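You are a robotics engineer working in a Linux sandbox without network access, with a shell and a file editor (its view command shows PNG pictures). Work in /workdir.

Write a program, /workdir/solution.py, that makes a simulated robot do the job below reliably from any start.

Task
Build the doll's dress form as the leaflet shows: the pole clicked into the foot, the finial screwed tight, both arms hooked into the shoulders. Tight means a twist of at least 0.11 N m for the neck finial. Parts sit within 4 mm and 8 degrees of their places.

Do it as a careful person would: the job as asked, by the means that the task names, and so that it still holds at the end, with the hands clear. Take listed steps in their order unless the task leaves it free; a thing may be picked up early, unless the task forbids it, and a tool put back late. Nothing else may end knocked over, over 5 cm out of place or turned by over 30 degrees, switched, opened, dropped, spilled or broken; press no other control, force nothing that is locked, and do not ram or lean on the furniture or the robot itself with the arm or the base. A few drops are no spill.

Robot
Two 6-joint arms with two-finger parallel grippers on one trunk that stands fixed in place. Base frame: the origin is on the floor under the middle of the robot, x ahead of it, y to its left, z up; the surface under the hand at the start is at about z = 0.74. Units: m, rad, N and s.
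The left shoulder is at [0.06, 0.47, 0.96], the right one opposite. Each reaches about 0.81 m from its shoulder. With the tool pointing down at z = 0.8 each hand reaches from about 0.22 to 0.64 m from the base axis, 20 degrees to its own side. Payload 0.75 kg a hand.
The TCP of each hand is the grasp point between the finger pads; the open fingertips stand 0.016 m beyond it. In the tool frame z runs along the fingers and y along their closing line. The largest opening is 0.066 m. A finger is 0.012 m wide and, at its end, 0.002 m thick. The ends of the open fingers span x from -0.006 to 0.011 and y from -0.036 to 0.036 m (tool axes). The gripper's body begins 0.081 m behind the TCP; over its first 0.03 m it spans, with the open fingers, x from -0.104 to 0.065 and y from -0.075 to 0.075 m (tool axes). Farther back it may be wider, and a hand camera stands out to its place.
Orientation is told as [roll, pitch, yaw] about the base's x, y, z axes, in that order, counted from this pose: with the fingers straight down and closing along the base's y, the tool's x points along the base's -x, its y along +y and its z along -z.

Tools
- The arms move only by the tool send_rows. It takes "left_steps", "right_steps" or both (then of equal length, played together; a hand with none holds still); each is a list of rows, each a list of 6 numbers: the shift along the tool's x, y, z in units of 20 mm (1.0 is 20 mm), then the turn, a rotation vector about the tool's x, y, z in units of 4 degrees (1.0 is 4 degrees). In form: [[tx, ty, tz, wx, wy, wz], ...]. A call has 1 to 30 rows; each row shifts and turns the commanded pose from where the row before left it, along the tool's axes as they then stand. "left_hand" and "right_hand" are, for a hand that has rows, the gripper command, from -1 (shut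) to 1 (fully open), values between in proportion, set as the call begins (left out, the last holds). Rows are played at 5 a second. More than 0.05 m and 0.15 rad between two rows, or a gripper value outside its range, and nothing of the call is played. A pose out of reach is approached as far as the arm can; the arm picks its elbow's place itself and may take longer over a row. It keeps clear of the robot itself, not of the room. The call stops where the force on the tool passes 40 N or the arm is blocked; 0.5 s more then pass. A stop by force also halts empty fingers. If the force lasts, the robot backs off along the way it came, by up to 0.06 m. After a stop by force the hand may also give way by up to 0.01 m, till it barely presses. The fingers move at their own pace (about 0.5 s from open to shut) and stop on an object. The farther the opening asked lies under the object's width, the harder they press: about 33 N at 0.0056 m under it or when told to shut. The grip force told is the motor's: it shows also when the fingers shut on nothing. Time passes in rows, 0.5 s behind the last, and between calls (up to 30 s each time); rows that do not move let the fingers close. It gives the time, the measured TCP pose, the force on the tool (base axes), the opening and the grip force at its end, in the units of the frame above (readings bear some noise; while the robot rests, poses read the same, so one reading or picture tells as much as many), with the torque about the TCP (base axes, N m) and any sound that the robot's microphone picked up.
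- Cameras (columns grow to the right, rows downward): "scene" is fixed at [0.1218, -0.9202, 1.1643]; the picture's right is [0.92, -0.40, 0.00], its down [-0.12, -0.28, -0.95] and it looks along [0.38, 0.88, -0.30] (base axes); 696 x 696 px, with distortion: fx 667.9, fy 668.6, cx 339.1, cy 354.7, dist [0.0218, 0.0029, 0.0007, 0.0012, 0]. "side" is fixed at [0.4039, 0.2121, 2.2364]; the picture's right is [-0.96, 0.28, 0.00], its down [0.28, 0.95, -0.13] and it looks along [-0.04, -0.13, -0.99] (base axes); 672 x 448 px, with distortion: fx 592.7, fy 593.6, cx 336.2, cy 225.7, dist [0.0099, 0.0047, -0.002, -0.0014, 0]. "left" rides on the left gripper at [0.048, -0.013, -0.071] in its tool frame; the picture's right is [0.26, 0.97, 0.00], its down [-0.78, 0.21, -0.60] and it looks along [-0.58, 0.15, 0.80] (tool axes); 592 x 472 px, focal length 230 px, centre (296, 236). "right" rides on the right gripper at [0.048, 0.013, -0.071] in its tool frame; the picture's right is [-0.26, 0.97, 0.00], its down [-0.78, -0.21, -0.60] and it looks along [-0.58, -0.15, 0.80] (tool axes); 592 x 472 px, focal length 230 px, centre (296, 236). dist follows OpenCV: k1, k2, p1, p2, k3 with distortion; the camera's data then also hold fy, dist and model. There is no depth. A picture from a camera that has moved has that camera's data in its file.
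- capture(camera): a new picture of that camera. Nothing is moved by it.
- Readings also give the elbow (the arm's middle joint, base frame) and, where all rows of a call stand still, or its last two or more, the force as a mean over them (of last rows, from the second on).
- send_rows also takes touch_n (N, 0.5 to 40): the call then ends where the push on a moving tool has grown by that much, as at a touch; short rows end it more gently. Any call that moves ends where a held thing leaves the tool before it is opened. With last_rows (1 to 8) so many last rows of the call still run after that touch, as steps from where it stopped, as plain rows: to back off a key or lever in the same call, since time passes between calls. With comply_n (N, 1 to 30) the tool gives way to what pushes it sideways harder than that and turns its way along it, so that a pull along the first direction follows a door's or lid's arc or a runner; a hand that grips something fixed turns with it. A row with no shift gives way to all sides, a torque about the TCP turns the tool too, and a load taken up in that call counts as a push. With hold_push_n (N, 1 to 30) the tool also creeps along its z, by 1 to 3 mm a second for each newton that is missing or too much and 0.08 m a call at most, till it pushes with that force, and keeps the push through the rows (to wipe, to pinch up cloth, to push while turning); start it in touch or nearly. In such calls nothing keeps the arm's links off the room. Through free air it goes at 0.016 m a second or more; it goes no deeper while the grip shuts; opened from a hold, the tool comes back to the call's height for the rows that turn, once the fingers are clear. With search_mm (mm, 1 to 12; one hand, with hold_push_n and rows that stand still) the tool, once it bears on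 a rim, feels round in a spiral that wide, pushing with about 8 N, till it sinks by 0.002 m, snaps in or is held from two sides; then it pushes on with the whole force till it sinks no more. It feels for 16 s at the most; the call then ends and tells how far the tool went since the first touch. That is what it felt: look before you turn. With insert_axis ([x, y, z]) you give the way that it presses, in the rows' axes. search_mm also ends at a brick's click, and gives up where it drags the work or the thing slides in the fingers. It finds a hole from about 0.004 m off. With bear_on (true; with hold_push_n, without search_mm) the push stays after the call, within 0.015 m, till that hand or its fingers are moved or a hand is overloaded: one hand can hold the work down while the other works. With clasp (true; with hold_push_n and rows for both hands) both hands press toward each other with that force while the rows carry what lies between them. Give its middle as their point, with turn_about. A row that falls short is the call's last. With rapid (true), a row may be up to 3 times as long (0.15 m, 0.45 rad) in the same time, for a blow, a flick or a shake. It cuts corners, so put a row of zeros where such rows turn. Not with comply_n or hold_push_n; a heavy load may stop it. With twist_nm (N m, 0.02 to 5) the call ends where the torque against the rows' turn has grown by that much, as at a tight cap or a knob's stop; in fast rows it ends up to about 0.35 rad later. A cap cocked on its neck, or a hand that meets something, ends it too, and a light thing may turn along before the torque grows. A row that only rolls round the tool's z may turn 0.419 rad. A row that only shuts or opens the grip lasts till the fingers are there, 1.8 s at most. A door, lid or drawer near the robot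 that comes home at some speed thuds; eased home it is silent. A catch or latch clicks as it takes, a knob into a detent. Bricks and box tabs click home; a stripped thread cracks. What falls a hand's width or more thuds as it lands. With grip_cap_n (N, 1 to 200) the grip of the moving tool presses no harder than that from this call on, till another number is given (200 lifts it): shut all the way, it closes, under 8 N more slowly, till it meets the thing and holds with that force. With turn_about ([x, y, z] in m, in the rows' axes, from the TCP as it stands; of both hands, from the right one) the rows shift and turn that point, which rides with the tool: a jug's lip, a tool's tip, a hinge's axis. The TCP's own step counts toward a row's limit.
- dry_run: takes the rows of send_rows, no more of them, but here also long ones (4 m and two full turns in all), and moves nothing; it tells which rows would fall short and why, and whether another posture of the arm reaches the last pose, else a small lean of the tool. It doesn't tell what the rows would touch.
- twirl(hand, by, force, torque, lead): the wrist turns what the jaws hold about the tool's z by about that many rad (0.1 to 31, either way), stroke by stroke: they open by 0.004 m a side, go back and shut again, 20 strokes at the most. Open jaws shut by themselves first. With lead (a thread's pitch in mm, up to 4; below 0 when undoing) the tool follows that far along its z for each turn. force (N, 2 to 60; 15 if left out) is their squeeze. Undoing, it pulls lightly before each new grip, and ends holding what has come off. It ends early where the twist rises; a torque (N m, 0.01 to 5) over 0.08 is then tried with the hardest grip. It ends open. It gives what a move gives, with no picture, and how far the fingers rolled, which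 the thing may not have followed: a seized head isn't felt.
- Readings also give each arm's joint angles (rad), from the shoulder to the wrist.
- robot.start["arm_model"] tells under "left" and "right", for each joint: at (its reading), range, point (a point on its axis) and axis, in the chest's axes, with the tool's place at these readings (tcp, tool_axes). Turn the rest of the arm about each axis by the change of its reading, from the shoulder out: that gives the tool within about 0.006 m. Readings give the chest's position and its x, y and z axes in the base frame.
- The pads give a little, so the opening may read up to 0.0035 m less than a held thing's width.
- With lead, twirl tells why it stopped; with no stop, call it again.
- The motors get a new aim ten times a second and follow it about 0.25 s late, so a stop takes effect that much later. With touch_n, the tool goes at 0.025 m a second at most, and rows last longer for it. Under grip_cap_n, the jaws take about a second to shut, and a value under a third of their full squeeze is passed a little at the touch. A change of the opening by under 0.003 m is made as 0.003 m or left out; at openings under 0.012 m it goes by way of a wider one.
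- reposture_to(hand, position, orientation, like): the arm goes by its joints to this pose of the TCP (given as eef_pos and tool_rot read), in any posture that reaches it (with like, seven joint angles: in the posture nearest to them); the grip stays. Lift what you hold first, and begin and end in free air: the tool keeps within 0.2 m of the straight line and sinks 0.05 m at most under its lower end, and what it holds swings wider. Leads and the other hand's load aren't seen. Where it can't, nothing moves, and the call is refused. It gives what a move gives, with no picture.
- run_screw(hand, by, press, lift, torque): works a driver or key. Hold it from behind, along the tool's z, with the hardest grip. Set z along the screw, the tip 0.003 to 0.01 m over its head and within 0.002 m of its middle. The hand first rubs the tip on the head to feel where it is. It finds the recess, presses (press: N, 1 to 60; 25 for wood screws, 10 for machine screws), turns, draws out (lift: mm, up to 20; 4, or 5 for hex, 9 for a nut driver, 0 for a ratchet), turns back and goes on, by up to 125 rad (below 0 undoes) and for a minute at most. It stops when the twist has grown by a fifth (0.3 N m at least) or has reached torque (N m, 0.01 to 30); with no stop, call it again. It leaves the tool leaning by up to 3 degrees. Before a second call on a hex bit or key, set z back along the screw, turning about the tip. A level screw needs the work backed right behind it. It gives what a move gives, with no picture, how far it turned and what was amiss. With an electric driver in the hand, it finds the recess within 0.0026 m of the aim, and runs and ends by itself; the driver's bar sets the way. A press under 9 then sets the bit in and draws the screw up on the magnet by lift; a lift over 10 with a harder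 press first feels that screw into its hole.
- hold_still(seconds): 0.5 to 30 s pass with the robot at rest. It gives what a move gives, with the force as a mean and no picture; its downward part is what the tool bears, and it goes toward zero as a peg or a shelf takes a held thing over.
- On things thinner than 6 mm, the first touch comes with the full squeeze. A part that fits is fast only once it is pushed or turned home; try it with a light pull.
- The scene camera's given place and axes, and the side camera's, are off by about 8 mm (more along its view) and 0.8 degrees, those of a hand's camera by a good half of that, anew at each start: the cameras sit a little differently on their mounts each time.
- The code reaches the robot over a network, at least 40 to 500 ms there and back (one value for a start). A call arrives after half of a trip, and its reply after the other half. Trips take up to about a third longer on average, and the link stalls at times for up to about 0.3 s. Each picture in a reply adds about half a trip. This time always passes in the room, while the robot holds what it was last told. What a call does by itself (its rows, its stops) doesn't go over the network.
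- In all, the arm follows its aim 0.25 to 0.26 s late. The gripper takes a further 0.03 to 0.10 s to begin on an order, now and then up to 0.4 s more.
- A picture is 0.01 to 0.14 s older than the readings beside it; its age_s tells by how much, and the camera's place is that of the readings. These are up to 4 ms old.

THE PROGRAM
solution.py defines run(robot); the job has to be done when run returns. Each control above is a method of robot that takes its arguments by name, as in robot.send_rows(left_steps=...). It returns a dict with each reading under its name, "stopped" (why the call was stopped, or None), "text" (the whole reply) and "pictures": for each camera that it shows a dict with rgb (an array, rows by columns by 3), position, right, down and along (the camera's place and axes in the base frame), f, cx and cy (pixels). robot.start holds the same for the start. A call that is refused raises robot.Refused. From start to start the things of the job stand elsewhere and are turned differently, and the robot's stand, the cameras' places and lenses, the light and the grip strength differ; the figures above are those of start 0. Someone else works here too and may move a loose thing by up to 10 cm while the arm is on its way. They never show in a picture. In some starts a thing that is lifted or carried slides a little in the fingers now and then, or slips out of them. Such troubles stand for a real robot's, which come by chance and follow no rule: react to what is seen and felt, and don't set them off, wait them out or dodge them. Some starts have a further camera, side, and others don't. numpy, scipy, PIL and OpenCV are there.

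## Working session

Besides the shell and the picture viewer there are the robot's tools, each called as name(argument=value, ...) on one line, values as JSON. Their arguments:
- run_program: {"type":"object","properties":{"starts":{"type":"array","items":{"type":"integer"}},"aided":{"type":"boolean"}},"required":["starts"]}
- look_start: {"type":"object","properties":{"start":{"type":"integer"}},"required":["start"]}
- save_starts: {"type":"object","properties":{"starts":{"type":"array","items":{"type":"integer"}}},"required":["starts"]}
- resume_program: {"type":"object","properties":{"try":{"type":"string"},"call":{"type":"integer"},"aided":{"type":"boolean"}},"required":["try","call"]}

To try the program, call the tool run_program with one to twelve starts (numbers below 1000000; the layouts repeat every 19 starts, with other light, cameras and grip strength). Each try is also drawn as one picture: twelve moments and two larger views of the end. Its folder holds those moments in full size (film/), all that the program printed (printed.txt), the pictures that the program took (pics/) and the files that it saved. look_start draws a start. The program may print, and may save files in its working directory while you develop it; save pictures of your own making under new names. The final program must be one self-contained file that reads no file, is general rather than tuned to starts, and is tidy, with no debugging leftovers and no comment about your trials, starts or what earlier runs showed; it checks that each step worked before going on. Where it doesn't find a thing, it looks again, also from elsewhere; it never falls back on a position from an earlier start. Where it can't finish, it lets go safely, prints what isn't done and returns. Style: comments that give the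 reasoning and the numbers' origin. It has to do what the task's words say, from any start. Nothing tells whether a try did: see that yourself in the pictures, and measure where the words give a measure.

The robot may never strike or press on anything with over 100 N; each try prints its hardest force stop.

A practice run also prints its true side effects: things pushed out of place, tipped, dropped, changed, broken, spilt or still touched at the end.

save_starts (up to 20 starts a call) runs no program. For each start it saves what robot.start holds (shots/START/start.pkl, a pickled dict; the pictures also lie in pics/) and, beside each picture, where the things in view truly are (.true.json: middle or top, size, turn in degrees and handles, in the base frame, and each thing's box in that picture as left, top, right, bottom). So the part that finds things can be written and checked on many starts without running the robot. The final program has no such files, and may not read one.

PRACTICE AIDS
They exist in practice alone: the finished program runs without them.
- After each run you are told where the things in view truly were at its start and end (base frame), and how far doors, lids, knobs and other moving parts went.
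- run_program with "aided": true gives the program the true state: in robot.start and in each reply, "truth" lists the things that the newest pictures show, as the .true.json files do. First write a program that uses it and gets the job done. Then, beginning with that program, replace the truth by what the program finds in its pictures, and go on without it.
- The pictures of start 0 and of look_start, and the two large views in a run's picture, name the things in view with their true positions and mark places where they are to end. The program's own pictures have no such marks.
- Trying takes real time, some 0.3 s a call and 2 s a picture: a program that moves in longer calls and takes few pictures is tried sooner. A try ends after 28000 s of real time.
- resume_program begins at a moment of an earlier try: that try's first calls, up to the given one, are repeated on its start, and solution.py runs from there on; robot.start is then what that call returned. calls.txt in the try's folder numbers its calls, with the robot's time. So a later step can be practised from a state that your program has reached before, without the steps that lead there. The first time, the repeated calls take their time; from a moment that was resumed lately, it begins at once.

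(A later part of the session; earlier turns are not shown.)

```bash
cd /workdir/dev; cat src/g_move.py src/h_room.py src/j_hand.py
```

```text
# ---------------------------------------------------------------------------
# Moving the hands

OPEN = 0.066
TRAY, RIM = TABLE + 0.005, TABLE + 0.012       # the trays' floors and rims


def line(arm, start, goal, pace):
    """Joint angles along a straight way, or None if it leaves the arm's reach."""
    step = offset(start, goal)
    n = int(max(norm(step[:3]) / pace, norm(step[3:]) / (4 * pace))) + 1
    path = [arm.ik(moved(start, k * step[:3], k * step[3:])) for k in np.arange(1, n + 1) / n]
    return None if any(q is None for q in path) else path


def arc(arm, start, goal, pace):
    """Joint angles straight from one posture to another, easing off and in."""
    a, b = arm.ik(start), arm.ik(goal)
    n = int(1.3 * max(norm(goal[:3, 3] - start[:3, 3]) / pace, np.abs(b - a).max() / (4 * pace))) + 1
    t = np.arange(1, n + 1) / n
    return list(a + np.outer(t - np.sin(2 * np.pi * t) / (4 * np.pi), b - a))


def backed(T, distance):
    return moved(T, -distance * T[:3, 2])


class Body:
    """Both arms, moved in terms of where their tools truly are."""

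    def __init__(self, robot):
        self.robot = robot
        self.left, self.right = self.arms = [Arm(name, robot.start) for name in ("left", "right")]
        self.calibration = Calibration(self.arms)
        self.reply = robot.start

    def other(self, arm):
        return self.left if arm is self.right else self.right

    def hear(self, reply):
        self.reply = reply
        for arm in self.arms:
            arm.read(reply)

    def look(self, arm, close=False):
        """A new view. For close work it is placed by the arm's own readings, whose error then cancels."""
        picture = self.robot.capture(camera=arm.name)["pictures"][arm.name]
        camera = arm.tool @ arm.mount if close else self.calibration.locate(arm, picture)
        return View(picture, camera, arm, self.arms)

    def send(self, arm, commands, gap=None, **options):
        """Lead the commanded pose through `commands`. False if the robot stopped on the way."""
        rows, poses, T = [], [], arm.command
        for goal in commands:
            step = offset(T, goal)
            n = int(max(norm(step[:3]) / 0.048, norm(step[3:]) / 0.145)) + 1      # a row's limits
            for _ in range(n):
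                rows.append((np.r_[step[:3] @ T[:3, :3] / 0.02, step[3:] @ T[:3, :3] / (4 * DEG)] / n).tolist())
                T = moved(T, step[:3] / n, step[3:] / n)
                poses.append(T)
        if gap is not None:
            options[arm.name + "_hand"] = float(np.clip(2 * gap / OPEN - 1, -1, 1))
        for i in range(0, len(rows), 30):
            self.hear(self.robot.send_rows(**{arm.name + "_steps": rows[i:i + 30]}, **options))
            arm.command = poses[:i + 30][-1]
            if self.reply["stopped"]:
                self.regain(arm)
                return False
        return True

    def regain(self, arm):
        """Rows count from the commanded pose, which a stop leaves unknown; name it anew."""
        arm.command = arm.fk(arm.q + arm.droop)
        M = arm.command[:3, :3] @ DOWN
        angles = [np.arctan2(M[2, 1], M[2, 2]), -np.arcsin(M[2, 0]), np.arctan2(M[1, 0], M[0, 0])]
        try:
            self.hear(self.robot.reposture_to(hand=arm.name, position=arm.command[:3, 3].tolist(),
                                              orientation=[float(a) for a in angles],
                                              like=np.insert(arm.q, 2, 0).tolist()))
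        except self.robot.Refused as refusal:
            print("regain refused", refusal)

    def follow(self, arm, path, free=True, **options):
        """Take the joints along `path`, each one's command leading by its friction."""
        commands, way, mark = [], np.zeros(6), arm.q + arm.bias
        for q in path:
            going = np.abs(q - mark) > 1e-3
            way, mark = np.where(going, np.sign(q - mark), way), np.where(going, q, mark)
            commands.append(arm.fk(q - arm.bias + arm.droop + way * arm.friction))
        # Shoulder and elbow would creep on under their lead, so it is taken off once they are there.
        rest = arm.fk(path[-1] - arm.bias + arm.droop + way * arm.friction * (1, 0.3, 0.3, 1, 1, 1))
        done = self.send(arm, commands + [commands[-1]] * 2 + [rest], **options)
        if done and free:
            short = np.clip(path[-1] - arm.bias - arm.q, -0.012, 0.012) * np.abs(way)
            arm.droop += 0.5 * short
            arm.friction = np.clip(arm.friction + 0.15 * way * short, 0.3 * arm.FRICTION, 2.5 * arm.FRICTION)
        return done

    def glide(self, arm, goal, pace=0.02, **options):
        path = line(arm, arm.tool, goal, pace)
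        if path is None:
            raise Stuck("a pose is out of reach")
        return self.follow(arm, path, **options)

    def trim(self, arm, goal, point=np.zeros(3), across=0.8 * MM, up=2.5 * MM, turn=1 * DEG, tries=5):
        """Bring a point of the tool to its place at `goal` within these tolerances."""
        for left in range(tries, -1, -1):
            miss = offset(arm.tool @ pose(point), goal @ pose(point))
            if norm(miss[:2]) < across and abs(miss[2]) < up and norm(miss[3:]) < turn:
                return True
            if left:
                # The shoulder sticks most and does little but lift, so it stays out while the height will do.
                used = [0, 2, 3, 4, 5] if abs(miss[2]) < up else list(range(6))
                weight = 1 / np.r_[across, across, 2 * up, [turn] * 3]
                q = arm.q + arm.bias
                q[used] += np.linalg.lstsq(arm.jacobian(q, point)[:, used] * weight[:, None], miss * weight)[0]
                self.follow(arm, [q])
        return False

    def grip(self, arm, gap, force=200):
        self.send(arm, [arm.command] * (3 if force == 200 else 7), gap, grip_cap_n=force)


# ---------------------------------------------------------------------------
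# The bench: what lies where, and ways through it

FOREARM = 0.045           # half the thickness of forearm and wrist


class Bench(Body):
    def __init__(self, robot):
        super().__init__(robot)
        self.parts = kit()
        self.foot, self.pole, *self.blocks, self.finial = self.parts[:-2]
        self.doll_arms = self.parts[-2:]
        self.built = {self.foot: np.eye(4)}              # the form so far, in the foot's frame
        self.surroundings = np.zeros((0, 3))             # points on the trays' rims and the leaflet

    def home(self, arm):
        return hand_pose((0.33, -0.3 * arm.side, 0.98), 25 * DEG * arm.side, 15 * DEG)

    def form(self):
        return Shape(parts=[(part.shape, T) for part, T in self.built.items()])

    def place_of(self, part):
        if part in self.built:
            return None if self.foot.pose is None else self.foot.pose @ self.built[part]
        return next((arm.tool @ part.pose for arm in self.arms if arm.held is part), part.pose)

    def things(self, but=()):
        return [(part, T) for part in self.parts if part not in but and (T := self.place_of(part)) is not None]

    def solids(self, but=()):
        return np.concatenate([NO_SOLIDS] + [carried(T, part.shape.solids) for part, T in self.things(but)])

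    def obstacles(self, but=()):
        """Points on all that the hands must keep off."""
        return np.concatenate([apply(T, part.shape.points) for part, T in self.things(but)] + [self.surroundings])

    def arm_points(self, arm, T):
        elbow, wrist = arm.frames(arm.ik(T))[1][2:4]
        forearm = np.linspace(elbow, wrist, 10)[:, None] + FOREARM * np.r_[np.eye(3), -np.eye(3)]
        return np.r_[apply(T, hand_shape(round(arm.gap / MM)).points), forearm.reshape(-1, 3)]

    def clearance(self, arm, poses, points, gap, load=None, tips=True):
        """The least room that an arm, with a `load` (shape, pose in the tool), has at these poses.

        The fingers are known and placed best, so their room counts threefold.
        """
        shape = hand_shape(round(gap / MM), tips)
        if load:
            shape = Shape(parts=[(shape, np.eye(4)), load])
        room = 0.1
        for T in poses:
            own, near = apply(T, shape.points), apply(inv(T), points)
            near = near[((near > shape.points.min(0) - room) & (near < shape.points.max(0) + room)).all(1)]
            elbow, wrist = arm.frames(arm.ik(T))[1][2:4]
            share = np.clip((points - elbow) @ (wrist - elbow) / arm.lengths[1] ** 2, 0, 1)
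            room = min(room, own[:, 2].min() - TRAY,
                       np.maximum(own[:, 0] - 0.18, own[:, 2] - 0.84).min(),         # the robot's own stand
                       np.linalg.norm(points - elbow - np.outer(share, wrist - elbow), axis=1).min() - FOREARM,
                       distance(shape.solids[6:], near).min(initial=room),
                       3 * distance(shape.solids[:6], near).min(initial=room))
        return room

    def travel(self, arm, goal, gap=None, but=(), pace=0.04):
        """Go to a pose through free air, by way of poses above and behind its ends if need be."""
        other, start = self.other(arm), arm.tool
        points = np.r_[self.obstacles([arm.held, *but]), self.arm_points(other, other.tool)]
        load = arm.held and (arm.held.shape, arm.held.pose)

        def room(poses):
            return self.clearance(arm, poses, points, max(arm.gap, gap or 0), load)

        def ways_out(T):
            return [[]] + [[via] for via in (moved(T, 0.06 * Z), backed(T, 0.07), backed(moved(T, 0.07 * Z), 0.08),
                                             moved(T, 0.08 * level(arm.outward(T[:3, 3]) + np.pi)))
                           if arm.ease(via) > 0 and room([via]) > 0.015]

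        if arm.ik(goal) is None:
            raise Stuck("a pose is out of reach")
        need, best = min(0.02, 0.8 * room([start]), 0.8 * room([goal])), (-np.inf, None)
        routes = [[start] + a + middle + b + [goal] for middle in ([], [self.home(arm)])
                  for a in ways_out(start) for b in ways_out(goal)]
        for route in sorted(routes, key=len):
            legs = list(zip(route, route[1:]))
            least = room([arm.fk(q) for leg in legs for q in arc(arm, *leg, 0.025)])
            best = max(best, (least, legs), key=lambda b: b[0])
            if least >= need:
                break
        if best[0] < min(need, 0.003):
            raise Stuck("no free way for the %s hand" % arm.name)
        return self.follow(arm, [q for leg in best[1] for q in arc(arm, *leg, pace)], gap=gap)

    def aimed(self, arm, target, azimuth, elevation, reach):
        """The pose from which the camera sees `target` clear above the fingertips."""
        T = hand_pose((0, 0, 0), azimuth, 75 * DEG - elevation)
        sight = level(azimuth) * np.cos(elevation) - Z * np.sin(elevation)
        return moved(T, target - reach * sight - (T @ arm.mount)[:3, 3])

    def watch(self, arm, target, elevation, azimuth=None, reach=0.16, busy=(), but=()):
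        """Bring this hand's camera to bear on a point, out of the way of the other hand at the poses `busy`."""
        other = self.other(arm)
        points = np.concatenate([self.obstacles(but)] + [self.arm_points(other, T) for T in [other.tool, *busy]])
        azimuth = arm.outward(target) if azimuth is None else azimuth
        options = sorted(itertools.product((0, -20, 20, -40, 40, -60, 60), (0, 15, -15, 30), (0, 2, 4, 7, 11)),
                         key=lambda o: abs(o[0]) / 10 + abs(o[1]) / 5 + o[2])
        for turn, rise, further in options:
            T = self.aimed(arm, target, azimuth + turn * DEG, elevation + rise * DEG, reach + further * 0.01)
            if arm.ease(T) > 0.1 and self.clearance(arm, [T], points, OPEN) > 0.025:
                if norm(offset(arm.tool, T) * [1, 1, 1, .2, .2, .2]) > 0.015 or arm.gap < 0.06:
                    self.travel(arm, T, OPEN)
                return
        raise Stuck("no place to look from")


# ---------------------------------------------------------------------------
# Taking parts up and letting them go

PAD = 9 * MM              # the pads bear this far beyond the TCP
HOVER = 0.06 * Z
STILL = 1e-6              # the spread of what a fit is to leave alone


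def grasps(part):
    for azimuth, tilt in itertools.product(part.sides, range(0, 91, 5)):
        T = backed(hand_pose(part.grip_point, azimuth * DEG, tilt * DEG), PAD)
        if part.name.endswith('arm'):
            T = T @ pose(R=rot(np.pi * Z))
        lowest = apply(T, FINGER[-1])[:, 2].min()
        yield moved(T, max(0, 1.5 * MM - lowest) * Z)    # the tips stay above the part's underside


class Handler(Bench):
    def opening(self, part):
        return min(OPEN, part.width + 0.02)

    def plan(self, part, ways):
        """The best hand, grasp and way for a part. A way is a merit and the poses that the part is to pass."""
        options, best = [], (0, None)
        for arm, grasp in itertools.product(self.arms, list(grasps(part))):
            T = part.pose @ grasp
            ease = min(arm.ease(T), arm.ease(moved(T, HOVER)), 0.5)
            if ease > 0 and T[2, 2] < -0.2:
                for merit, way in ways:
                    least = min([ease] + [arm.ease(P @ grasp) for P in way])
                    if least > 0:
                        swing = np.abs(arm.ik(T) - arm.ik(way[0] @ grasp)).max()
                        options.append((merit * least / (1 + swing ** 2 / 10), arm, grasp, way))
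        points = self.obstacles([part])
        for worth, arm, grasp, way in sorted(options, key=lambda o: -o[0]):
            if worth <= best[0]:
                break
            taking = [moved(part.pose @ grasp, k * HOVER) for k in (0, 0.5)]
            giving = [moved(way[0] @ grasp, k * (way[1] - way[0])[:3, 3]) for k in (0, 0.3, 0.6, 1)]
            worth *= min(1, self.clearance(arm, taking, points, self.opening(part), tips=False) / 0.014,
                         self.clearance(arm, giving, points, part.width + 6 * MM, tips=False) / 0.014)
            if worth > best[0]:
                best = worth, (arm, grasp, way)
        return best[1]

    def refit(self, part, views, shift, turn):
        """Better the pose of a part that lies on the bench."""
        middle = part.shape.points.mean(0)
        up = np.abs(part.pose[2, :3]) > 0.7
        spread = np.r_[np.where(up, 1 * MM, shift), np.where(up, turn, 0.2 * DEG)]
        part.pose, support = fit(part.shape, part.pose, views, spread, middle, solids=self.solids([part]))
        if support < 0.55:
            raise Lost(part)

    def refit_held(self, arm, views, slack=1.0):
        """Better the pose of a held part. It can slide along the pads and swing about their closing line."""
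        part = arm.held
        closing = np.abs(part.pose[1, :3]) ** 2
        spread = slack * np.r_[2 - closing, 1.5 + 2 * closing] * np.repeat([MM, DEG], 3)
        part.pose, support = fit(part.shape, part.pose, views, spread, part.grip_point, arm, self.solids([part]))
        return support

    def compare(self, arm):
        """See a held part and the form from both hands, and better where each is against the other."""
        own, far, part = self.look(arm, close=True), self.look(self.other(arm), close=True), arm.held
        self.refit_held(arm, [own], 2)
        # The arms' readings disagree by a millimetre or two, so the far view is set right by the part itself.
        place = arm.tool @ part.pose
        seen, _ = fit(part.shape, place, [far], [1.5 * MM] * 3 + [STILL] * 3, solids=self.solids([part]))
        far.camera = moved(far.camera, (place - seen)[:3, 3])
        support = self.refit_held(arm, [own, far], 0.7)
        self.foot.pose, _ = fit(self.form(), self.foot.pose, [own, far], [1.5 * MM] * 2 + [1 * MM] + [STILL] * 3,
                                solids=carried(arm.tool @ part.pose, part.shape.solids))
        return support

    def pick(self, part, arm, grasp):
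        self.travel(arm, moved(part.pose @ grasp, HOVER), self.opening(part))
        self.refit(part, [self.look(arm, close=True)], 3 * MM, 4 * DEG)
        goal = part.pose @ grasp
        self.glide(arm, moved(goal, HOVER * 0.7))
        self.glide(arm, moved(goal, 3 * MM * Z), 0.012)
        self.trim(arm, goal, across=1 * MM, up=1 * MM, turn=1 * DEG)
        self.grip(arm, 0)
        if abs(arm.gap - part.width) > 5 * MM:
            self.grip(arm, self.opening(part))
            self.glide(arm, moved(goal, HOVER))
            raise Lost(part)
        arm.held, part.pose = part, inv(arm.tool) @ part.pose
        self.glide(arm, moved(goal, HOVER), 0.015)

    def let_go(self, arm, gap=None):
        part, arm.held = arm.held, None
        part.pose = arm.tool @ part.pose
        self.grip(arm, gap or self.opening(part))
```

```bash
cd /workdir/dev; for f in exp/dbg.py exp/e3.py exp/e4.py exp/e5.py exp/e6.py exp/e7.py off.py fv.py t2.py dims2.py; do echo "#### $f"; cat $f; done; ls /workdir /workdir/dev
```

```text
#### exp/dbg.py


# ---- dev only
import pickle,os,sys,time,traceback,copy
np.set_printoptions(precision=1,suppress=True,linewidth=200)
class Tap:
    def __init__(s,robot): s.r=robot;s.start=robot.start;s.Refused=robot.Refused;s.n=0;s.calls=[];s.truth=robot.start.get('truth');s.t=0;s.tag='';s.pic=None;s.moves=[];s.shots=[];s.fits=[]
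    def __getattr__(s,k):
        if k.startswith('_'): raise AttributeError(k)
        def f(**a):
            s.n+=1;r=getattr(s.r,k)(**a)
            if r.get('truth'): s.truth=r['truth']
            if k=='capture': s.pic=r['pictures'][a['camera']]
            s.t=r.get('time_s',s.t)
            if r.get('stopped'): print('  [%d] STOPPED'%s.n,r['stopped'])
            for l in r.get('text','').split('\n'):
                if not l.startswith(('left_','right_','chest','time_s','left joints','right joints','stop')) and l.strip() and k not in('capture','dry_run'): print('  [%d]'%s.n,l[:300])
            s.calls.append((k,a,{x:y for x,y in r.items() if x not in('pictures','truth')}));return r
        return f
TAP=None
_follow,_look,_fit=Body.follow,Body.look,fit
def follow(s,arm,path,**k):
    q0=arm.q.copy();d,f=arm.droop.copy(),arm.friction.copy();ok=_follow(s,arm,path,**k)
    TAP.moves.append(dict(n=TAP.n,arm=arm.name,q0=q0,q=arm.q.copy(),goal=path[-1]-arm.bias,droop=d,friction=f,force=arm.force,k=k,rows=len(path),gap=arm.gap,tag=TAP.tag,e=offset(arm.fk(path[-1]),arm.tool)));return ok
def look(s,arm,*a,**k):
    n=len(s.calibration.sights);v=_look(s,arm,*a,**k);v.i=len(TAP.shots)
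    TAP.shots.append(dict(TAP.pic,cam=arm.name,tag=TAP.tag,T=v.camera,grid=len(s.calibration.sights)>n,q={a.name:a.q.copy() for a in s.arms},tool={a.name:a.tool for a in s.arms},gap={a.name:a.gap for a in s.arms},mount=arm.mount,truth=TAP.truth,n=TAP.n));return v
def fit(shape,T,views,spread,pivot=np.zeros(3),held_by=None,solids=NO_SOLIDS,**k):
    out=_fit(shape,T,views,spread,pivot,held_by,solids,**k)
    if not QUIET: TAP.fits.append(dict(n=TAP.n,tag=TAP.tag,support=out[1],step=offset(T,out[0]),T=out[0],T0=T,spread=spread,pivot=pivot,held=held_by and held_by.name,shape=getattr(shape,'name','form'),views=[(getattr(v,'i',-1),edge_points(shape,v.tools[held_by]@out[0] if held_by else out[0],v,solids,pivot)[0].astype(np.float32)) for v in views]))
    return out
QUIET=False
Body.follow,Body.look=follow,look
def scene(tag='',cam='scene'):
    TAP.capture(camera=cam);TAP.shots.append(dict(TAP.pic,cam=cam,tag=tag,truth=TAP.truth,n=TAP.n))
def save(s):
    pickle.dump(dict(moves=TAP.moves,shots=TAP.shots,fits=TAP.fits,start=TAP.start,calls=TAP.calls,x=s.calibration.x,arms={a.name:dict(bias=a.bias,mount=a.mount) for a in s.arms}),open('log.pkl','wb'))
class _P(pickle.Pickler):
    def persistent_id(s,o):
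        if isinstance(o,type) and o.__name__ in('Arm','Part','Shape','Calibration','View'): return o.__name__
        if o is TAP: return 'TAP'
    def reducer_override(s,o):
        if type(o).__name__ in('Arm','Part','Shape','Calibration','View'):
            import copyreg
            return copyreg._reconstructor,(type(o),object,None),o.__dict__
        return NotImplemented
class _U(pickle.Unpickler):
    def persistent_load(s,k): return TAP if k=='TAP' else globals()[k]
def keep(s,name,**extra):
    d=dict(s.__dict__);d['reply']={k:v for k,v in s.reply.items() if k not in('pictures','truth')}
    with open(f'ck_{name}.pkl','wb') as f: _P(f).dump((d,extra,{k:v for k,v in TAP.start.items() if k!='pictures'},TAP.n,TAP.truth))
    print('CHECKPOINT',name,'call',TAP.n,'t=%.0f'%TAP.t)
def begin(robot,cls,path=None):
    global TAP
    TAP=Tap(robot)
    if path is None: b=cls(TAP);extra={}
    else:
        import glob
        d,extra,TAP.start,TAP.n,TAP.truth=_U(open(glob.glob('/workdir/runs/%s*/ck_%s.pkl'%path)[0],'rb')).load()
        b=cls.__new__(cls);b.surroundings=np.zeros((0,3));b.__dict__.update(d)
        for p,new in zip(b.parts,kit()): new.pose=p.pose;p.__dict__.update(new.__dict__)
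    b.__dict__.update(extra.pop('_set',{}))
    for p in b.parts: p.shape.name=p.name
    return b,extra
NAMES={'foot':'dress form foot','pole':'square pole','sleeve':'pole sleeve','hip':'hip block','lower disc':'waist disc','upper disc':'waist disc','waist':'waist block','chest':'chest block','shoulder':'shoulder block','neck':'neck block','finial':'neck finial','first arm':'padded arm','second arm':'padded arm'}
def things(truth=None):
    truth=truth or TAP.truth;d={}
    for x in (truth['things'] if isinstance(truth,dict) else truth): d.setdefault(x['name'],[]).append(x)
    return d
def tr(name): return ' '.join('%s y%.0f t%.0f'%(x['centre'],x['yaw'],x['tilt']) for x in things().get(NAMES[name],[]))
def from_truth(b,only=None):
    D=things()
    for p in b.parts:
        if only and p not in only: continue
        x=D[NAMES[p.name]][-1 if p.name in('upper disc','second arm') else 0];c=np.array(x['centre'])
        if p.name=='pole': p.pose=pose(c-[.129,0,0],rot([0,np.pi/2,0]))
        elif 'arm' in p.name: p.pose=pose(c+[-.0575,-.0125,-.001],rot([0,88*DEG,0])@rot(np.pi/2*Z))
        else: p.pose=pose(c-[0,0,x['size'][2]/2],rot(x['yaw']*DEG*Z))
def err(arm,T): return np.round(offset(T,arm.tool)*1e3,1)
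def show(T): return '%s r%s'%((T[:3,3]*1e3).round(1),(rotvec(T)/DEG).round(1))
#### exp/e3.py
FLAT=np.array([3*MM,3*MM,1e-6,1e-6,1e-6,3*DEG])
def run(robot):
    b,_=begin(robot,Bench);L,R=b.arms;foot,pole=b.foot,b.pole
    try:
        from_truth(b)
        for a in b.arms: b.calibration.locate(a,robot.start['pictures'][a.name])
        for a,s in((R,-1),(L,1)):
            for x,y,z,az,t in[(.40,.2,.90,-40,-15),(.42,.25,.88,-70,20),(.45,.38,.9,20,-20),(.36,.4,.88,0,30),(.33,.3,.97,-20,0)]:
                T=hand_pose((x,y*s,z),az*s*DEG,t*DEG);b.travel(a,T);b.look(a);print(a.name,err(a,T))
        TAP.tag='foot'
        b.watch(L,foot.pose[:3,3],70*DEG,reach=.17);v=b.look(L);foot.pose,s=fit(foot.shape,foot.pose,[v],FLAT);print('foot',show(foot.pose),s,tr('foot'))
        b.travel(L,b.home(L));keep(b,'foot')
        TAP.tag='pole'
        G=pole.pose@pose(pole.grip_height*Z);G=hand_pose(G[:3,3],0,-12*DEG);G=backed(G,.008)
        b.travel(R,moved(G,.06*Z),.035);v=b.look(R);pole.pose,s=fit(pole.shape,pole.pose,[v],[1*MM,2*MM,2*MM,.01,.003,.01],.129*Z);print('pole',show(pole.pose),s)
        G=backed(hand_pose(apply(pole.pose,.12*Z),heading(pole.pose[:3,2]),-12*DEG),.008)
        b.glide(R,G,.015);print(b.trim(R,G,across=1*MM),err(R,G));b.grip(R,0);print('gap',R.gap)
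        pole.pose=inv(R.tool)@pole.pose;R.held=pole
        b.glide(R,moved(R.tool,.06*Z));HELD=np.array([1.5*MM,1*MM,2*MM,1*DEG,3*DEG,1*DEG])
        v=b.look(R);p0=pole.pose;pole.pose,s=fit(pole.shape,pole.pose,[v],HELD,.12*Z,R);print('held',offset(p0,pole.pose)*1e3,s)
        def over(z): return foot.pose@pose((foot.height+z)*Z,rot(np.pi*Z))@inv(pole.pose)
        print('ease',R.ease(over(.01)),R.ik(over(.01)))
        b.travel(R,over(.03));b.watch(L,apply(foot.pose,.04*Z),30*DEG,busy=[over(.03),over(-.02)])
        for z in(.012,.004):
            b.glide(R,over(z),.008);tip=pole.pose[:3,3];print(b.trim(R,over(z),tip),err(R,over(z)))
            vs=[b.look(L),b.look(R)];p0=pole.pose;pole.pose,s=fit(pole.shape,pole.pose,vs,HELD,.12*Z,R,b.solids([pole]));print('held',offset(p0,pole.pose)*1e3,s,'rel',show(inv(foot.pose)@R.tool@pole.pose),tr('pole'))
        print(b.trim(R,over(.003),pole.pose[:3,3]));keep(b,'over')
        for z in(-.005,-.012,-.019):
            b.glide(R,over(z),.004,free=False);print(z,err(R,over(z)),R.force,'rel',show(inv(foot.pose)@R.tool@pole.pose))
        b.look(L);print(tr('pole'),tr('foot'))
        keep(b,'in')
        T0=R.tool
        for f in(8,16,24):
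            b.send(R,[R.command]*8,hold_push_n=f,insert_axis=(R.command[:3,:3].T@-Z).tolist());print(f,err(R,T0),R.force,b.reply['right_torque']);b.look(L);print(tr('pole'),tr('foot'))
    except Exception: traceback.print_exc(file=sys.stdout)
    save(b)
#### exp/e4.py
def run(robot):
    b,_=begin(robot,Bench,('011','in'));L,R=b.arms;foot,pole=b.foot,b.pole
    try:
        b.grip(R,.03);R.held=None;b.built[pole]=pose(.009*Z);b.look(L);print(tr('pole'),tr('foot'))
        az=heading(R.tool[:3,2]);G=backed(hand_pose(apply(foot.pose,.044*Z),az,60*DEG),.009)
        print('ease',R.ease(G),'room',b.clearance([G],b.obstacles(R),.03))
        b.glide(R,G);print(b.trim(R,G,across=1*MM));b.grip(R,0);print('gap',R.gap,tr('pole'));T0=R.tool;q0=R.ik(R.command)
        for lead in np.arange(.02,.2,.02):
            b.send(R,[R.fk(q0+lead*np.eye(6)[1])]*2);print('%.2f'%lead,err(R,T0),R.force,b.reply.get('heard'))
            if 'heard' in b.reply or R.force[2]>30: break
        b.look(L);print(tr('pole'),tr('foot'))
        b.send(R,[R.fk(q0)]*3);print(err(R,T0),R.force)
        b.travel(L,b.home(L))
        T0=R.tool;G=moved(T0,[-.09,0,0])
        b.glide(R,G,.008,free=False);scene();print('moved',err(R,G),R.force,tr('pole'),tr('foot'))
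        b.glide(R,G,.008,free=False);scene();print('moved',err(R,G),R.force,tr('pole'),tr('foot'))
        foot.pose=moved(foot.pose,(R.tool-T0)[:3,3]*[1,1,0])
        b.grip(R,.04);b.glide(R,backed(R.tool,.06));v=b.look(R);print(tr('pole'),tr('foot'))
        b.watch(L,apply(foot.pose,.05*Z),35*DEG,reach=.2);v2=b.look(L)
        foot.pose,s=fit(b.form(),foot.pose,[v,v2],[3*MM,3*MM,1e-6,1e-6,1e-6,3*DEG]);print(show(foot.pose),s)
        keep(b,'pole')
    except Exception: traceback.print_exc(file=sys.stdout)
    save(b)
#### exp/e5.py
def thread(b,block):
    foot,pole=b.foot,b.pole;TAP.tag=block.name
    tip=(b.built[pole]@pose(pole.height*Z))[2,3]
    top=max([.032]+[T[2,3]+p.height for p,T in b.built.items() if p in b.blocks])
    if block is b.finial: ways=[(1,[foot.pose@pose(z*Z)@t for z in(tip+.025,top)]) for t in block.turns[::2]]
    else: ways=[(1/(1+60*d),[foot.pose@pose(z*Z)@t for z in(tip+.025,top+d)]) for t in block.turns for d in(0,.01,.02)]
    arm,grasp,way=b.plan(block,ways);helper=b.other(arm);seat=inv(foot.pose)@way[-1];low=seat[2,3];seat[2,3]=top
    print('==',block.name,arm.name,'tilt %.0f'%(np.arccos(-grasp[2,2])/DEG),'az %.0f %.0f'%(heading((block.pose@grasp)[:3,2])/DEG,heading((way[0]@grasp)[:3,2])/DEG),'drop',round(low-top,3))
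    b.travel(helper,b.home(helper),OPEN)
    b.pick(block,arm,grasp);print('gap',arm.gap,block.width)
    def at(z): return foot.pose@pose(z*Z,seat[:3,:3])@inv(block.pose)
    def rel(): return show(inv(foot.pose@pose(tip*Z,seat[:3,:3]))@arm.tool@block.pose)
    b.travel(arm,at(tip+.025))
    b.watch(helper,apply(foot.pose,(tip+.01)*Z),15*DEG,helper.side*35*DEG,.15,busy=[at(tip+.025),at(top)])
    def see():
        p0,f0=block.pose,foot.pose;s=b.compare(arm)
        print('  held',offset(p0,block.pose)*1e3,'%.2f form'%s,offset(f0,foot.pose)[:3]*1e3,'rel',rel(),tr(block.name)[:60])
    b.glide(arm,at(tip+.008),.008);see()
    print('  trim',b.trim(arm,at(tip+.004),block.pose[:3,3]),rel())
    if block is b.finial:
        keep(b,'finial')
        for z in(-.002,-.007,-.012):
            b.glide(arm,at(tip+z),.003,free=False);print('  ',z,rel(),arm.force);b.look(helper);print(tr('finial'))
    else:
        for z in(-.008,-.024):
            b.glide(arm,at(tip+z),.005,free=False);print('  ',z,rel(),arm.force)
        b.glide(arm,at(low),.01,free=False);print('  down',err(arm,at(low)),arm.force)
    b.let_go(arm);b.built[block]=seat
    b.glide(arm,backed(arm.tool,.06));b.look(helper);print('  ',tr(block.name),'| want z %.4f'%(TABLE+top+block.height/2),tr('foot'))
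def run(robot):
    b,_=begin(robot,Handler,('015','three'))
    try:
        b.foot.pose=moved(b.foot.pose,turn=2*DEG*Z)
        for block in b.blocks[3:]+[b.finial]:
            for i in range(2):
                try:
                    thread(b,block);break
                except Lost: print('lost');scene();from_truth(b,[block])
        keep(b,'all')
    except Exception: traceback.print_exc(file=sys.stdout)
    save(b)
#### exp/e6.py
def roll(b,arm,by,step=.14,**k):
    n=int(abs(by)/step)+1
    return b.send(arm,[arm.command@pose(R=rot(by*(i+1)/n*Z)) for i in range(n)],**k)
def run(robot):
    b,_=begin(robot,Handler,('019','tight'));L,R=b.arms;foot,fin=b.foot,b.finial
    try:
        G=L.tool;b.grip(L,.032);roll(b,L,-5.4)
        foot.pose=moved(foot.pose,turn=-3*DEG*Z)
        W=b.place_of(b.blocks[3]);H=backed(hand_pose(apply(W,.014*Z),heading(W[:3,0])%np.pi,80*DEG),PAD);print(R.ease(H),b.clearance(R,[H],b.obstacles(),.066,tips=False))
        b.travel(R,backed(H,.06),OPEN);b.glide(R,H);b.trim(R,H);b.grip(R,0);print(R.gap)
        T=G@pose(R=rot(rotvec(inv(G)@L.tool)[2]*Z));b.trim(L,T)
        def twist(): return np.mean([TAP.hold_still(seconds=.5)['left_torque'][2] for _ in range(3)])
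        roll(b,L,.1);print('free',twist(),L.ik(L.command)[5]-L.q[5])
        b.grip(L,0);keep(b,'held')
        for i in range(17):
            roll(b,L,.3,.1);t=twist();scene();print(i,'lag %.1f tw %.3f'%(1e3*(L.ik(L.command)[5]-L.q[5]),t),tr('finial')[15:],tr('foot')[22:],tr('neck')[22:])
    except Exception: traceback.print_exc(file=sys.stdout)
    save(b)
#### exp/e7.py
def roll(b,arm,by,step=.14,**k):
    n=int(abs(by)/step)+1
    return b.send(arm,[arm.command@pose(R=rot(by*(i+1)/n*Z)) for i in range(n)],**k)
def turn_form(b,angle):
    L=b.left;sh=b.blocks[6];S=b.place_of(sh)
    Gs=[backed(S@t@hand_pose(sh.grip_point,0,0),PAD) for t in sh.turns]
    G=min(Gs,key=lambda G:max(abs(L.ik(G)[5]),abs(L.ik(G)[5]+angle)))
    b.travel(L,moved(G,.035*Z),OPEN);b.glide(L,G,.012);b.trim(L,G);b.grip(L,0);print('gap',L.gap,L.q);T0=L.tool
    roll(b,L,-angle,.1);b.foot.pose=moved(b.foot.pose,turn=angle*Z);print(L.q,b.reply['left_torque'])
    b.grip(L,OPEN);b.glide(L,moved(L.tool,.05*Z));v=b.look(L,True)
    T,s=fit(b.form(),b.foot.pose,[v],[1.5*MM]*2+[1*MM]+[STILL]*2+[3*DEG]);print('form',offset(b.foot.pose,T)*1e3,s,show(T),tr('foot'),tr('shoulder'));b.foot.pose=T
def run(robot):
    b,_=begin(robot,Handler,('016','all'));L,R=b.arms;foot,fin=b.foot,b.finial;sh=b.blocks[6];da=b.doll_arms[0]
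    try:
        b.built[fin]=moved(b.built[fin],.007*Z)
        for p in b.blocks[5:]: b.built[p]=moved(b.built[p],.001*Z)
        b.travel(R,b.home(R),OPEN)
        turn_form(b,90*DEG)
        b.travel(L,b.home(L),OPEN)
        seats=[b.built[sh]@t@pose((-.0615,0,.02-.112)) for t in sh.turns]
        ways=[(1,[foot.pose@moved(S,z*Z) for z in(.019,0)]) for S in seats]
        arm,grasp,way=b.plan(da,ways);seat=inv(foot.pose)@way[-1]
        print(arm.name,'tilt %.0f'%(np.arccos(-grasp[2,2])/DEG),'az %.0f'%(heading((way[0]@grasp)[:3,2])/DEG))
        b.pick(da,arm,grasp);print('gap',arm.gap);v=b.look(R,True);print(b.refit_held(R,[v],2))
        def at(z): return foot.pose@moved(seat,z*Z)@inv(da.pose)
        b.travel(arm,moved(at(.03),-.03*way[-1][:3,0]));b.glide(arm,at(.021))
        slot=apply(way[-1],(.0355,0,.112))
        for az,el,r in((-80,15,.12),(-110,30,.12),(-70,55,.13),(-100,0,.12)):
            try: b.watch(L,slot+.005*Z,el*DEG,az*DEG,r);b.look(L,True)
            except Stuck as e: print(e)
        b.look(R,True);print(tr('first arm'))
        keep(b,'hook',seat=seat)
    except Exception: traceback.print_exc(file=sys.stdout)
    save(b)
#### off.py
# offline access to a checkpoint:  from off import *; b,extra=ck('016','all')
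import sys
exec(open('/workdir/dev/lib.py').read());exec(open('/workdir/dev/exp/dbg.py').read())
class _R:
    start={};Refused=Exception
def ck(run,name,cls=None): return begin(_R(),cls or Handler,(run,name))
from view import load,label,mont,bgr
def views(run,b):
    L=load(run);A={a.name:a for a in b.arms};V={};keepq={a:(a.q,a.gap) for a in b.arms}
    for i,s in enumerate(L['shots']):
        if s['cam'] in A:
            for a in b.arms: a.q=s['q'][a.name];a.gap=s['gap'][a.name]
            V[i]=View(s,s['T'],A[s['cam']],b.arms);V[i].raw=s['rgb'];V[i].i=i;V[i].truth=s.get('truth');V[i].tag=s['tag']
    for a in b.arms: a.q,a.gap=keepq[a]
    return V,L
QUIET=True
#### fv.py
# fv.py RUN [fit idxs] cols size : overlay logged fits
from view import *
np.set_printoptions(precision=1,suppress=True,linewidth=200)
L=load(sys.argv[1]);F=L['fits'];S=L['shots']
if len(sys.argv)<3:
    for i,f in enumerate(F): print(i,f['n'],f['tag'],f['shape'],'%.2f'%f['support'],f['step']*1e3,[(a,len(b)) for a,b in f['views']])
    sys.exit()
size=int(sys.argv[4]) if len(sys.argv)>4 else 400;ims=[]
for i in eval(sys.argv[2]):
    for k,a in F[i]['views']:
        if k<0: continue
        r=a if len(a) else np.array([[0,0],[592,472.]]);c=(r.min(0)+r.max(0))/2;z=size/max(np.ptp(r,axis=0).max()*1.25,60)
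        im=cv2.warpAffine((255*(bgr(S[k])/255.)**.8).astype(np.uint8),np.c_[np.eye(2)*z,size/2-z*c].astype(float),(size,size),flags=cv2.INTER_CUBIC)
        for p in (a-c)*z+size/2: cv2.circle(im,(int(p[0]*8),int(p[1]*8)),6,(255,255,0),-1,16,3)
        ims.append(label(im,'f%d s%d %s %s %.2f'%(i,k,S[k]['cam'][0],F[i]['shape'],F[i]['support'])))
mont(ims,'/workdir/pics/v.png',int(sys.argv[3]) if len(sys.argv)>3 else 4)
#### t2.py
from off import *
import dims2
from dims2 import fitdims,hole
b,x=ck('024','hook');V,L=views('024',b);da=b.doll_arms[0];R=b.right;ims=[]
mk=lambda r0,z1,r1,z2,r2,z3,r3,z4,r4,r5,H,x0,x1,hw,tl,t0,t1,tw,zt:Shape([rings((0,r0),(z1,r1),(z2,r2),(z3,r3),(z4,r4),(H,r5),sides=32),boxes((H,x0,x1,-hw,hw),(zt,x0,x1,-hw,hw)),boxes((H-tl,t0,t1,-tw,tw),(H,t0,t1,-tw,tw))])
T=R.tool@da.pose;sp=[2*MM]*3+[2*DEG,2*DEG,6*DEG]
T,s=fit(da.shape,T,[V[7]],sp,da.grip_point);print(show(T),s)
# bring the other views into line with this one
vs=[V[7]];v=copy.copy(V[2]);v.camera=V[7].camera;v.solids=V[7].solids;vs.append(v)
for i in(3,4,5,6):
    seen,s=fit(da.shape,T,[V[i]],[1.5*MM]*3+[STILL]*3);V[i].camera=moved(V[i].camera,(T-seen)[:3,3]);vs.append(V[i]);print(i,s,(T-seen)[:3,3]*1e3)
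ims+=fitdims('arm',vs,mk,[3,5,7.3,50,9.8,97,11.2,106,9.5,5,112,-4,37.5,5,13,33.5,37.5,5,115],T,True,np.array(sp)/2,solids=NO_SOLIDS)[:4]
b2,_=ck('016','all');V2,L2=views('016',b2);F=L2['fits']
f=[f for f in F if f['shape']=='shoulder' and f['held']][-1];i,j=[a for a,_ in f['views']];T=V2[i].tools[b2.left]@f['T'];seen,s=fit(b.blocks[6].shape,T,[V2[j]],[1.5*MM]*3+[STILL]*3);V2[j].camera=moved(V2[j].camera,(T-seen)[:3,3])
mk=lambda a0,b0,z1,a1,b1,z2,a2,b2,a3,b3,H,w,sx,sa,sb:Shape([rings((0,a0,b0),(z1,a1,b1),(z2,a2,b2),(H,a3,b3))],[hole(H,w),hole(H,sa,sb,sx),hole(H,sa,sb,-sx)])
ims+=fitdims('shoulder',[V2[i],V2[j]],mk,[46,29,8,46,29,16,42,26,35,22,20,10.6,26,5.5,11.5],T,True,[.5*MM]*3+[.5*DEG]*3)
b3,_=ck('015','three');V3,L3=views('015',b3);f=[f for f in L3['fits'] if f['shape']=='hip' and f['held']][0];T=V3[7].tools[b3.left]@f['T0']
T,s=fit(b.blocks[1].shape,T,[V3[7]],[1*MM]*3+[1*DEG]*3);seen,s=fit(b.blocks[1].shape,T,[V3[8]],[1.5*MM]*3+[STILL]*3);V3[8].camera=moved(V3[8].camera,(T-seen)[:3,3])
mk=lambda a0,b0,z0,aa,bb,z1,a1,b1,z2,a2,b2,a3,b3,H:Shape([rings((0,a0,b0),(z0,aa,bb),(z1,a1,b1),(z2,a2,b2),(H,a3,b3))])
ims+=fitdims('hip',[V3[7],V3[8]],mk,[40,24,4,44,27.5,17,46,29,28,43.9,27.9,36.9,23.3,46],T,True,[.5*MM]*3+[.5*DEG]*3)
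mont(ims,'/workdir/pics/v.png',4)
#### dims2.py
from vz import *
from scipy.optimize import least_squares
def hole(z,a,b=None,x=0): return rings((z,a/2,(b or a)/2),sides=4,at=(x,0,0))
Rz=lambda d:rot([0,0,d*DEG])
M={
 'foot':(lambda r0,z1,r2,z2,r3,z3,r4,H,w:Shape([rings((0,r0),(z1,r0),(z2,r2),(z3,r3),(H,r4))],[hole(H,w)]),[62,5,50,9,22,19,17,28,10.4],(.43,.06,.74),Rz(-90),[23,24,25,26,27,28,0,11]),
 'hip':(lambda a0,b0,z1,a1,b1,z2,a2,b2,a3,b3,H,w:Shape([rings((0,a0,b0),(z1,a1,b1),(z2,a2,b2),(H,a3,b3))],[hole(H,w)]),[43,24.3,17,46,28.7,29,42.5,26.5,37,23.2,46,10.5],(.3,.245,.745),Rz(-90),[25,26,27,32,11,13]),
 'waist':(lambda a,b,H,w:Shape([rings((0,a,b),(H,a,b))],[hole(H,w)]),[36,22.5,28,10.5],(.4,.245,.745),Rz(-90),[25,26,27,28,30,31,11,13]),
 'chest':(lambda a0,b0,z1,a1,b1,a3,b3,H,w:Shape([rings((0,a0,b0),(z1,a1,b1),(H,a3,b3))],[hole(H,w)]),[37,23,28,46,29,46,29,36,10.5],(.5,.245,.745),Rz(-90),[25,26,27,28,30,31,11,13]),
 'disc':(lambda a,b,H,w:Shape([rings((0,a,b),(H,a,b))],[hole(H,w)]),[36.5,23,9,10.5],(.421,.375,.745),Rz(-115),[25,29,31,32]),
 'shoulder':(lambda a0,b0,z1,a1,b1,a3,b3,H,w,sx,sa,sb:Shape([rings((0,a0,b0),(z1,a1,b1),(H,a3,b3))],[hole(H,w),hole(H,sa,sb,sx),hole(H,sa,sb,-sx)]),[46,29,12,46,29,41,24,20,10.5,27,6,11],(.5,.38,.745),Rz(-90),[25,27,29,30,31,32]),
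 'neck':(lambda r0,r1,H,w:Shape([rings((0,r0),(H,r1))],[hole(H,w)]),[19,16,24,10.5],(.5,-.21,.745),Rz(-90),[0,1,4,6,7,8,9,10,11,12]),
 'sleeve':(lambda r0,z1,r1,H,w:Shape([rings((0,r1),(H-z1,r0),(z1,r0),(H,r1))],[hole(H,w)]),[14.3,46,11.9,50,10.5],(.475,-.251,.745),Rz(90),[9,10,12]),
 'finial':(lambda r0,z1,z2,r2,zc,rb:Shape([rings((0,r0),(z1,r0),(z2,r2)),rings(*[(zc-rb*np.cos(a),rb*np.sin(a)) for a in np.linspace(0.5,np.pi-0.1,9)],sides=16)]),[16,8,13,6,21.5,10.5],(.5,-.15,.745),Rz(-90),[0,1,3,4,7,8,11,12]),
 'pole':(lambda w,c0,l0,zc,tc,rc,zt,l1,c1,rs,L:Shape([rings((0,w/2-c0),(l0,w/2),(zt-l1,w/2),(zt,w/2-c1),sides=4),rings((zc,rc),(zc+tc,rc)),rings((zt,rs),(L,rs),sides=16)]),[10,1.5,3.3,19,4,12,244,3.3,1.5,2.5,258],(.273,-.09,.762),rot([0,np.pi/2,0]),[0,1,3,4,6,7,12,9]),
 'arm':(lambda r0,z1,r1,z2,r2,z3,r3,z4,r4,H,x0,x1,hw,tl,tt,tw,zt:Shape([rings((0,r0),(z1,r1),(z2,r2),(z3,r3),(z4,r4),(H,r4*.6),sides=32),boxes((H,x0,x1,-hw,hw),(zt,x0,x1,-hw,hw)),boxes((H-tl,x1-tt,x1,-tw,tw),(H,x1-tt,x1,-tw,tw))]),[3,5,7,50,9.7,97,10.6,106,9,112,-5,36,5,14,3.5,5,115],(.3075,-.2705,.754),rot([0,88*DEG,0])@Rz(90),[9,10,12,3,1]),
}
def points(sh,idx):
    e,t=idx;return sh.edges[e,0]+(sh.edges[e,1]-sh.edges[e,0])*t[:,None]
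def fitdims(name,views,mk,x0,T,lying=False,wide=(3e-3,3e-3,1e-4,1e-4,1e-4,.05),prior=2,solids=NO_SOLIDS):
    x0=np.array(x0,float);x=np.r_[np.zeros(6),x0];T,sup=fit(mk(*x0),T,views,wide)
    P_=lambda x:nudged(T,np.r_[x[:3]*MM,x[3:6]*DEG],np.zeros(3))
    for reach in(4,3,3,2,2,1.5):
        sh=mk(*x[6:]);W=P_(x);obs=[]
        for v in views:
            eye=apply(inv(W),v.camera[:3,3]);P,al=sh.outline(eye,2/v.f,500);uv=v.project(apply(W,P))
            ok=(sample(v.margin,uv[None])[0]>4)&~hidden(np.r_[v.solids,solids],v.camera[:3,3],apply(W,P));P,al,uv=P[ok],al[ok],uv[ok]
            if len(P)<5: continue
            n=unit(v.project(apply(W,P+1e-4*al))-uv)@[[0,1],[-1,0]]
            A=sh.edges[:,0];D=sh.edges[:,1]-A;t=np.clip(((P[:,None]-A)*D).sum(2)/((D*D).sum(1)+1e-18),0,1);e=np.linalg.norm(A+t[...,None]*D-P[:,None],axis=2).argmin(1);t=t[np.arange(len(e)),e]
            st,sg=v.contrast(uv,n,reach);at=np.arange(-reach,reach+.1,.5);pk=(st[:,1:-1]>=st[:,2:])&(st[:,1:-1]>st[:,:-2]);k=(pk*st[:,1:-1]*np.exp(-(at[1:-1]/reach)**2)).argmax(1)+1;r=np.arange(len(k))
            a,b,c=st[r,k-1],st[r,k],st[r,k+1];d=at[k]+.25*(a-c)/np.minimum(a-2*b+c,-1e-6)*pk[r,k-1];w=sg[r,k]**2/(sg[r,k]**2+4)*pk[r,k-1]
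            obs.append((v,(e,t),uv+d[:,None]*n,n,np.sqrt(w)))
        def res(x):
            sh=mk(*x[6:]);W=P_(x)
            return np.concatenate([((v.project(apply(W,points(sh,i)))-uv)*n).sum(1)*w for v,i,uv,n,w in obs]+[(x-np.r_[np.zeros(6),x0])/np.r_[(3,3,3,2,2,2) if lying else (3,3,.01,.01,.01,3),[prior]*len(x0)]*.5])
        x=least_squares(res,x,loss="cauchy",f_scale=max(.4,reach/4),max_nfev=6,bounds=(np.r_[[-9]*6,x0-4],np.r_[[9]*6,x0+4])).x
    sh=mk(*x[6:]);W=P_(x)
    print(name,(W[:3,3]*1e3).round(1),'sup %.2f->%.2f'%(sup,fit(sh,W,views,np.array(wide)/3)[1]),' '.join('%s=%.1f'%kv for kv in zip(mk.__code__.co_varnames,x[6:])))
    return [overlay(o[0],[(sh,W)],text=name) for o in sorted(obs,key=lambda o:-len(o[2]))]
if __name__=='__main__':
    V,A,L=views_of('004');ims=[]
    for n in sys.argv[2:] or M:
        mk,x0,p,R,idx=M[n];ly=n in('pole','arm')
        ims+=fitdims(n,[V[i] for i in idx],mk,x0,pose(p,R),ly,*([(2e-3,2e-3,3e-3,.02,.02,.05)] if ly else []))[:int(sys.argv[1])]
    mont(ims,'../pics/v.png',4)
/workdir:
dev
pics
runs
shots
solution.py
start0

/workdir/dev:
__pycache__
an1.py
an2.py
an3.py
an4.py
an5.py
an6.py
an7.py
an8.py
bot.py
build.py
cal1.pkl
cal1.py
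cal2.py
carve.py
col.py
dims.py
dims2.py
exp
fing.py
fv.py
grid0.py
gridfit.py
kin.py
lib.py
mont.py
off.py
plot.py
shapes0.py
src
t1.py
t2.py
truths.py
view.py
vz.py
```

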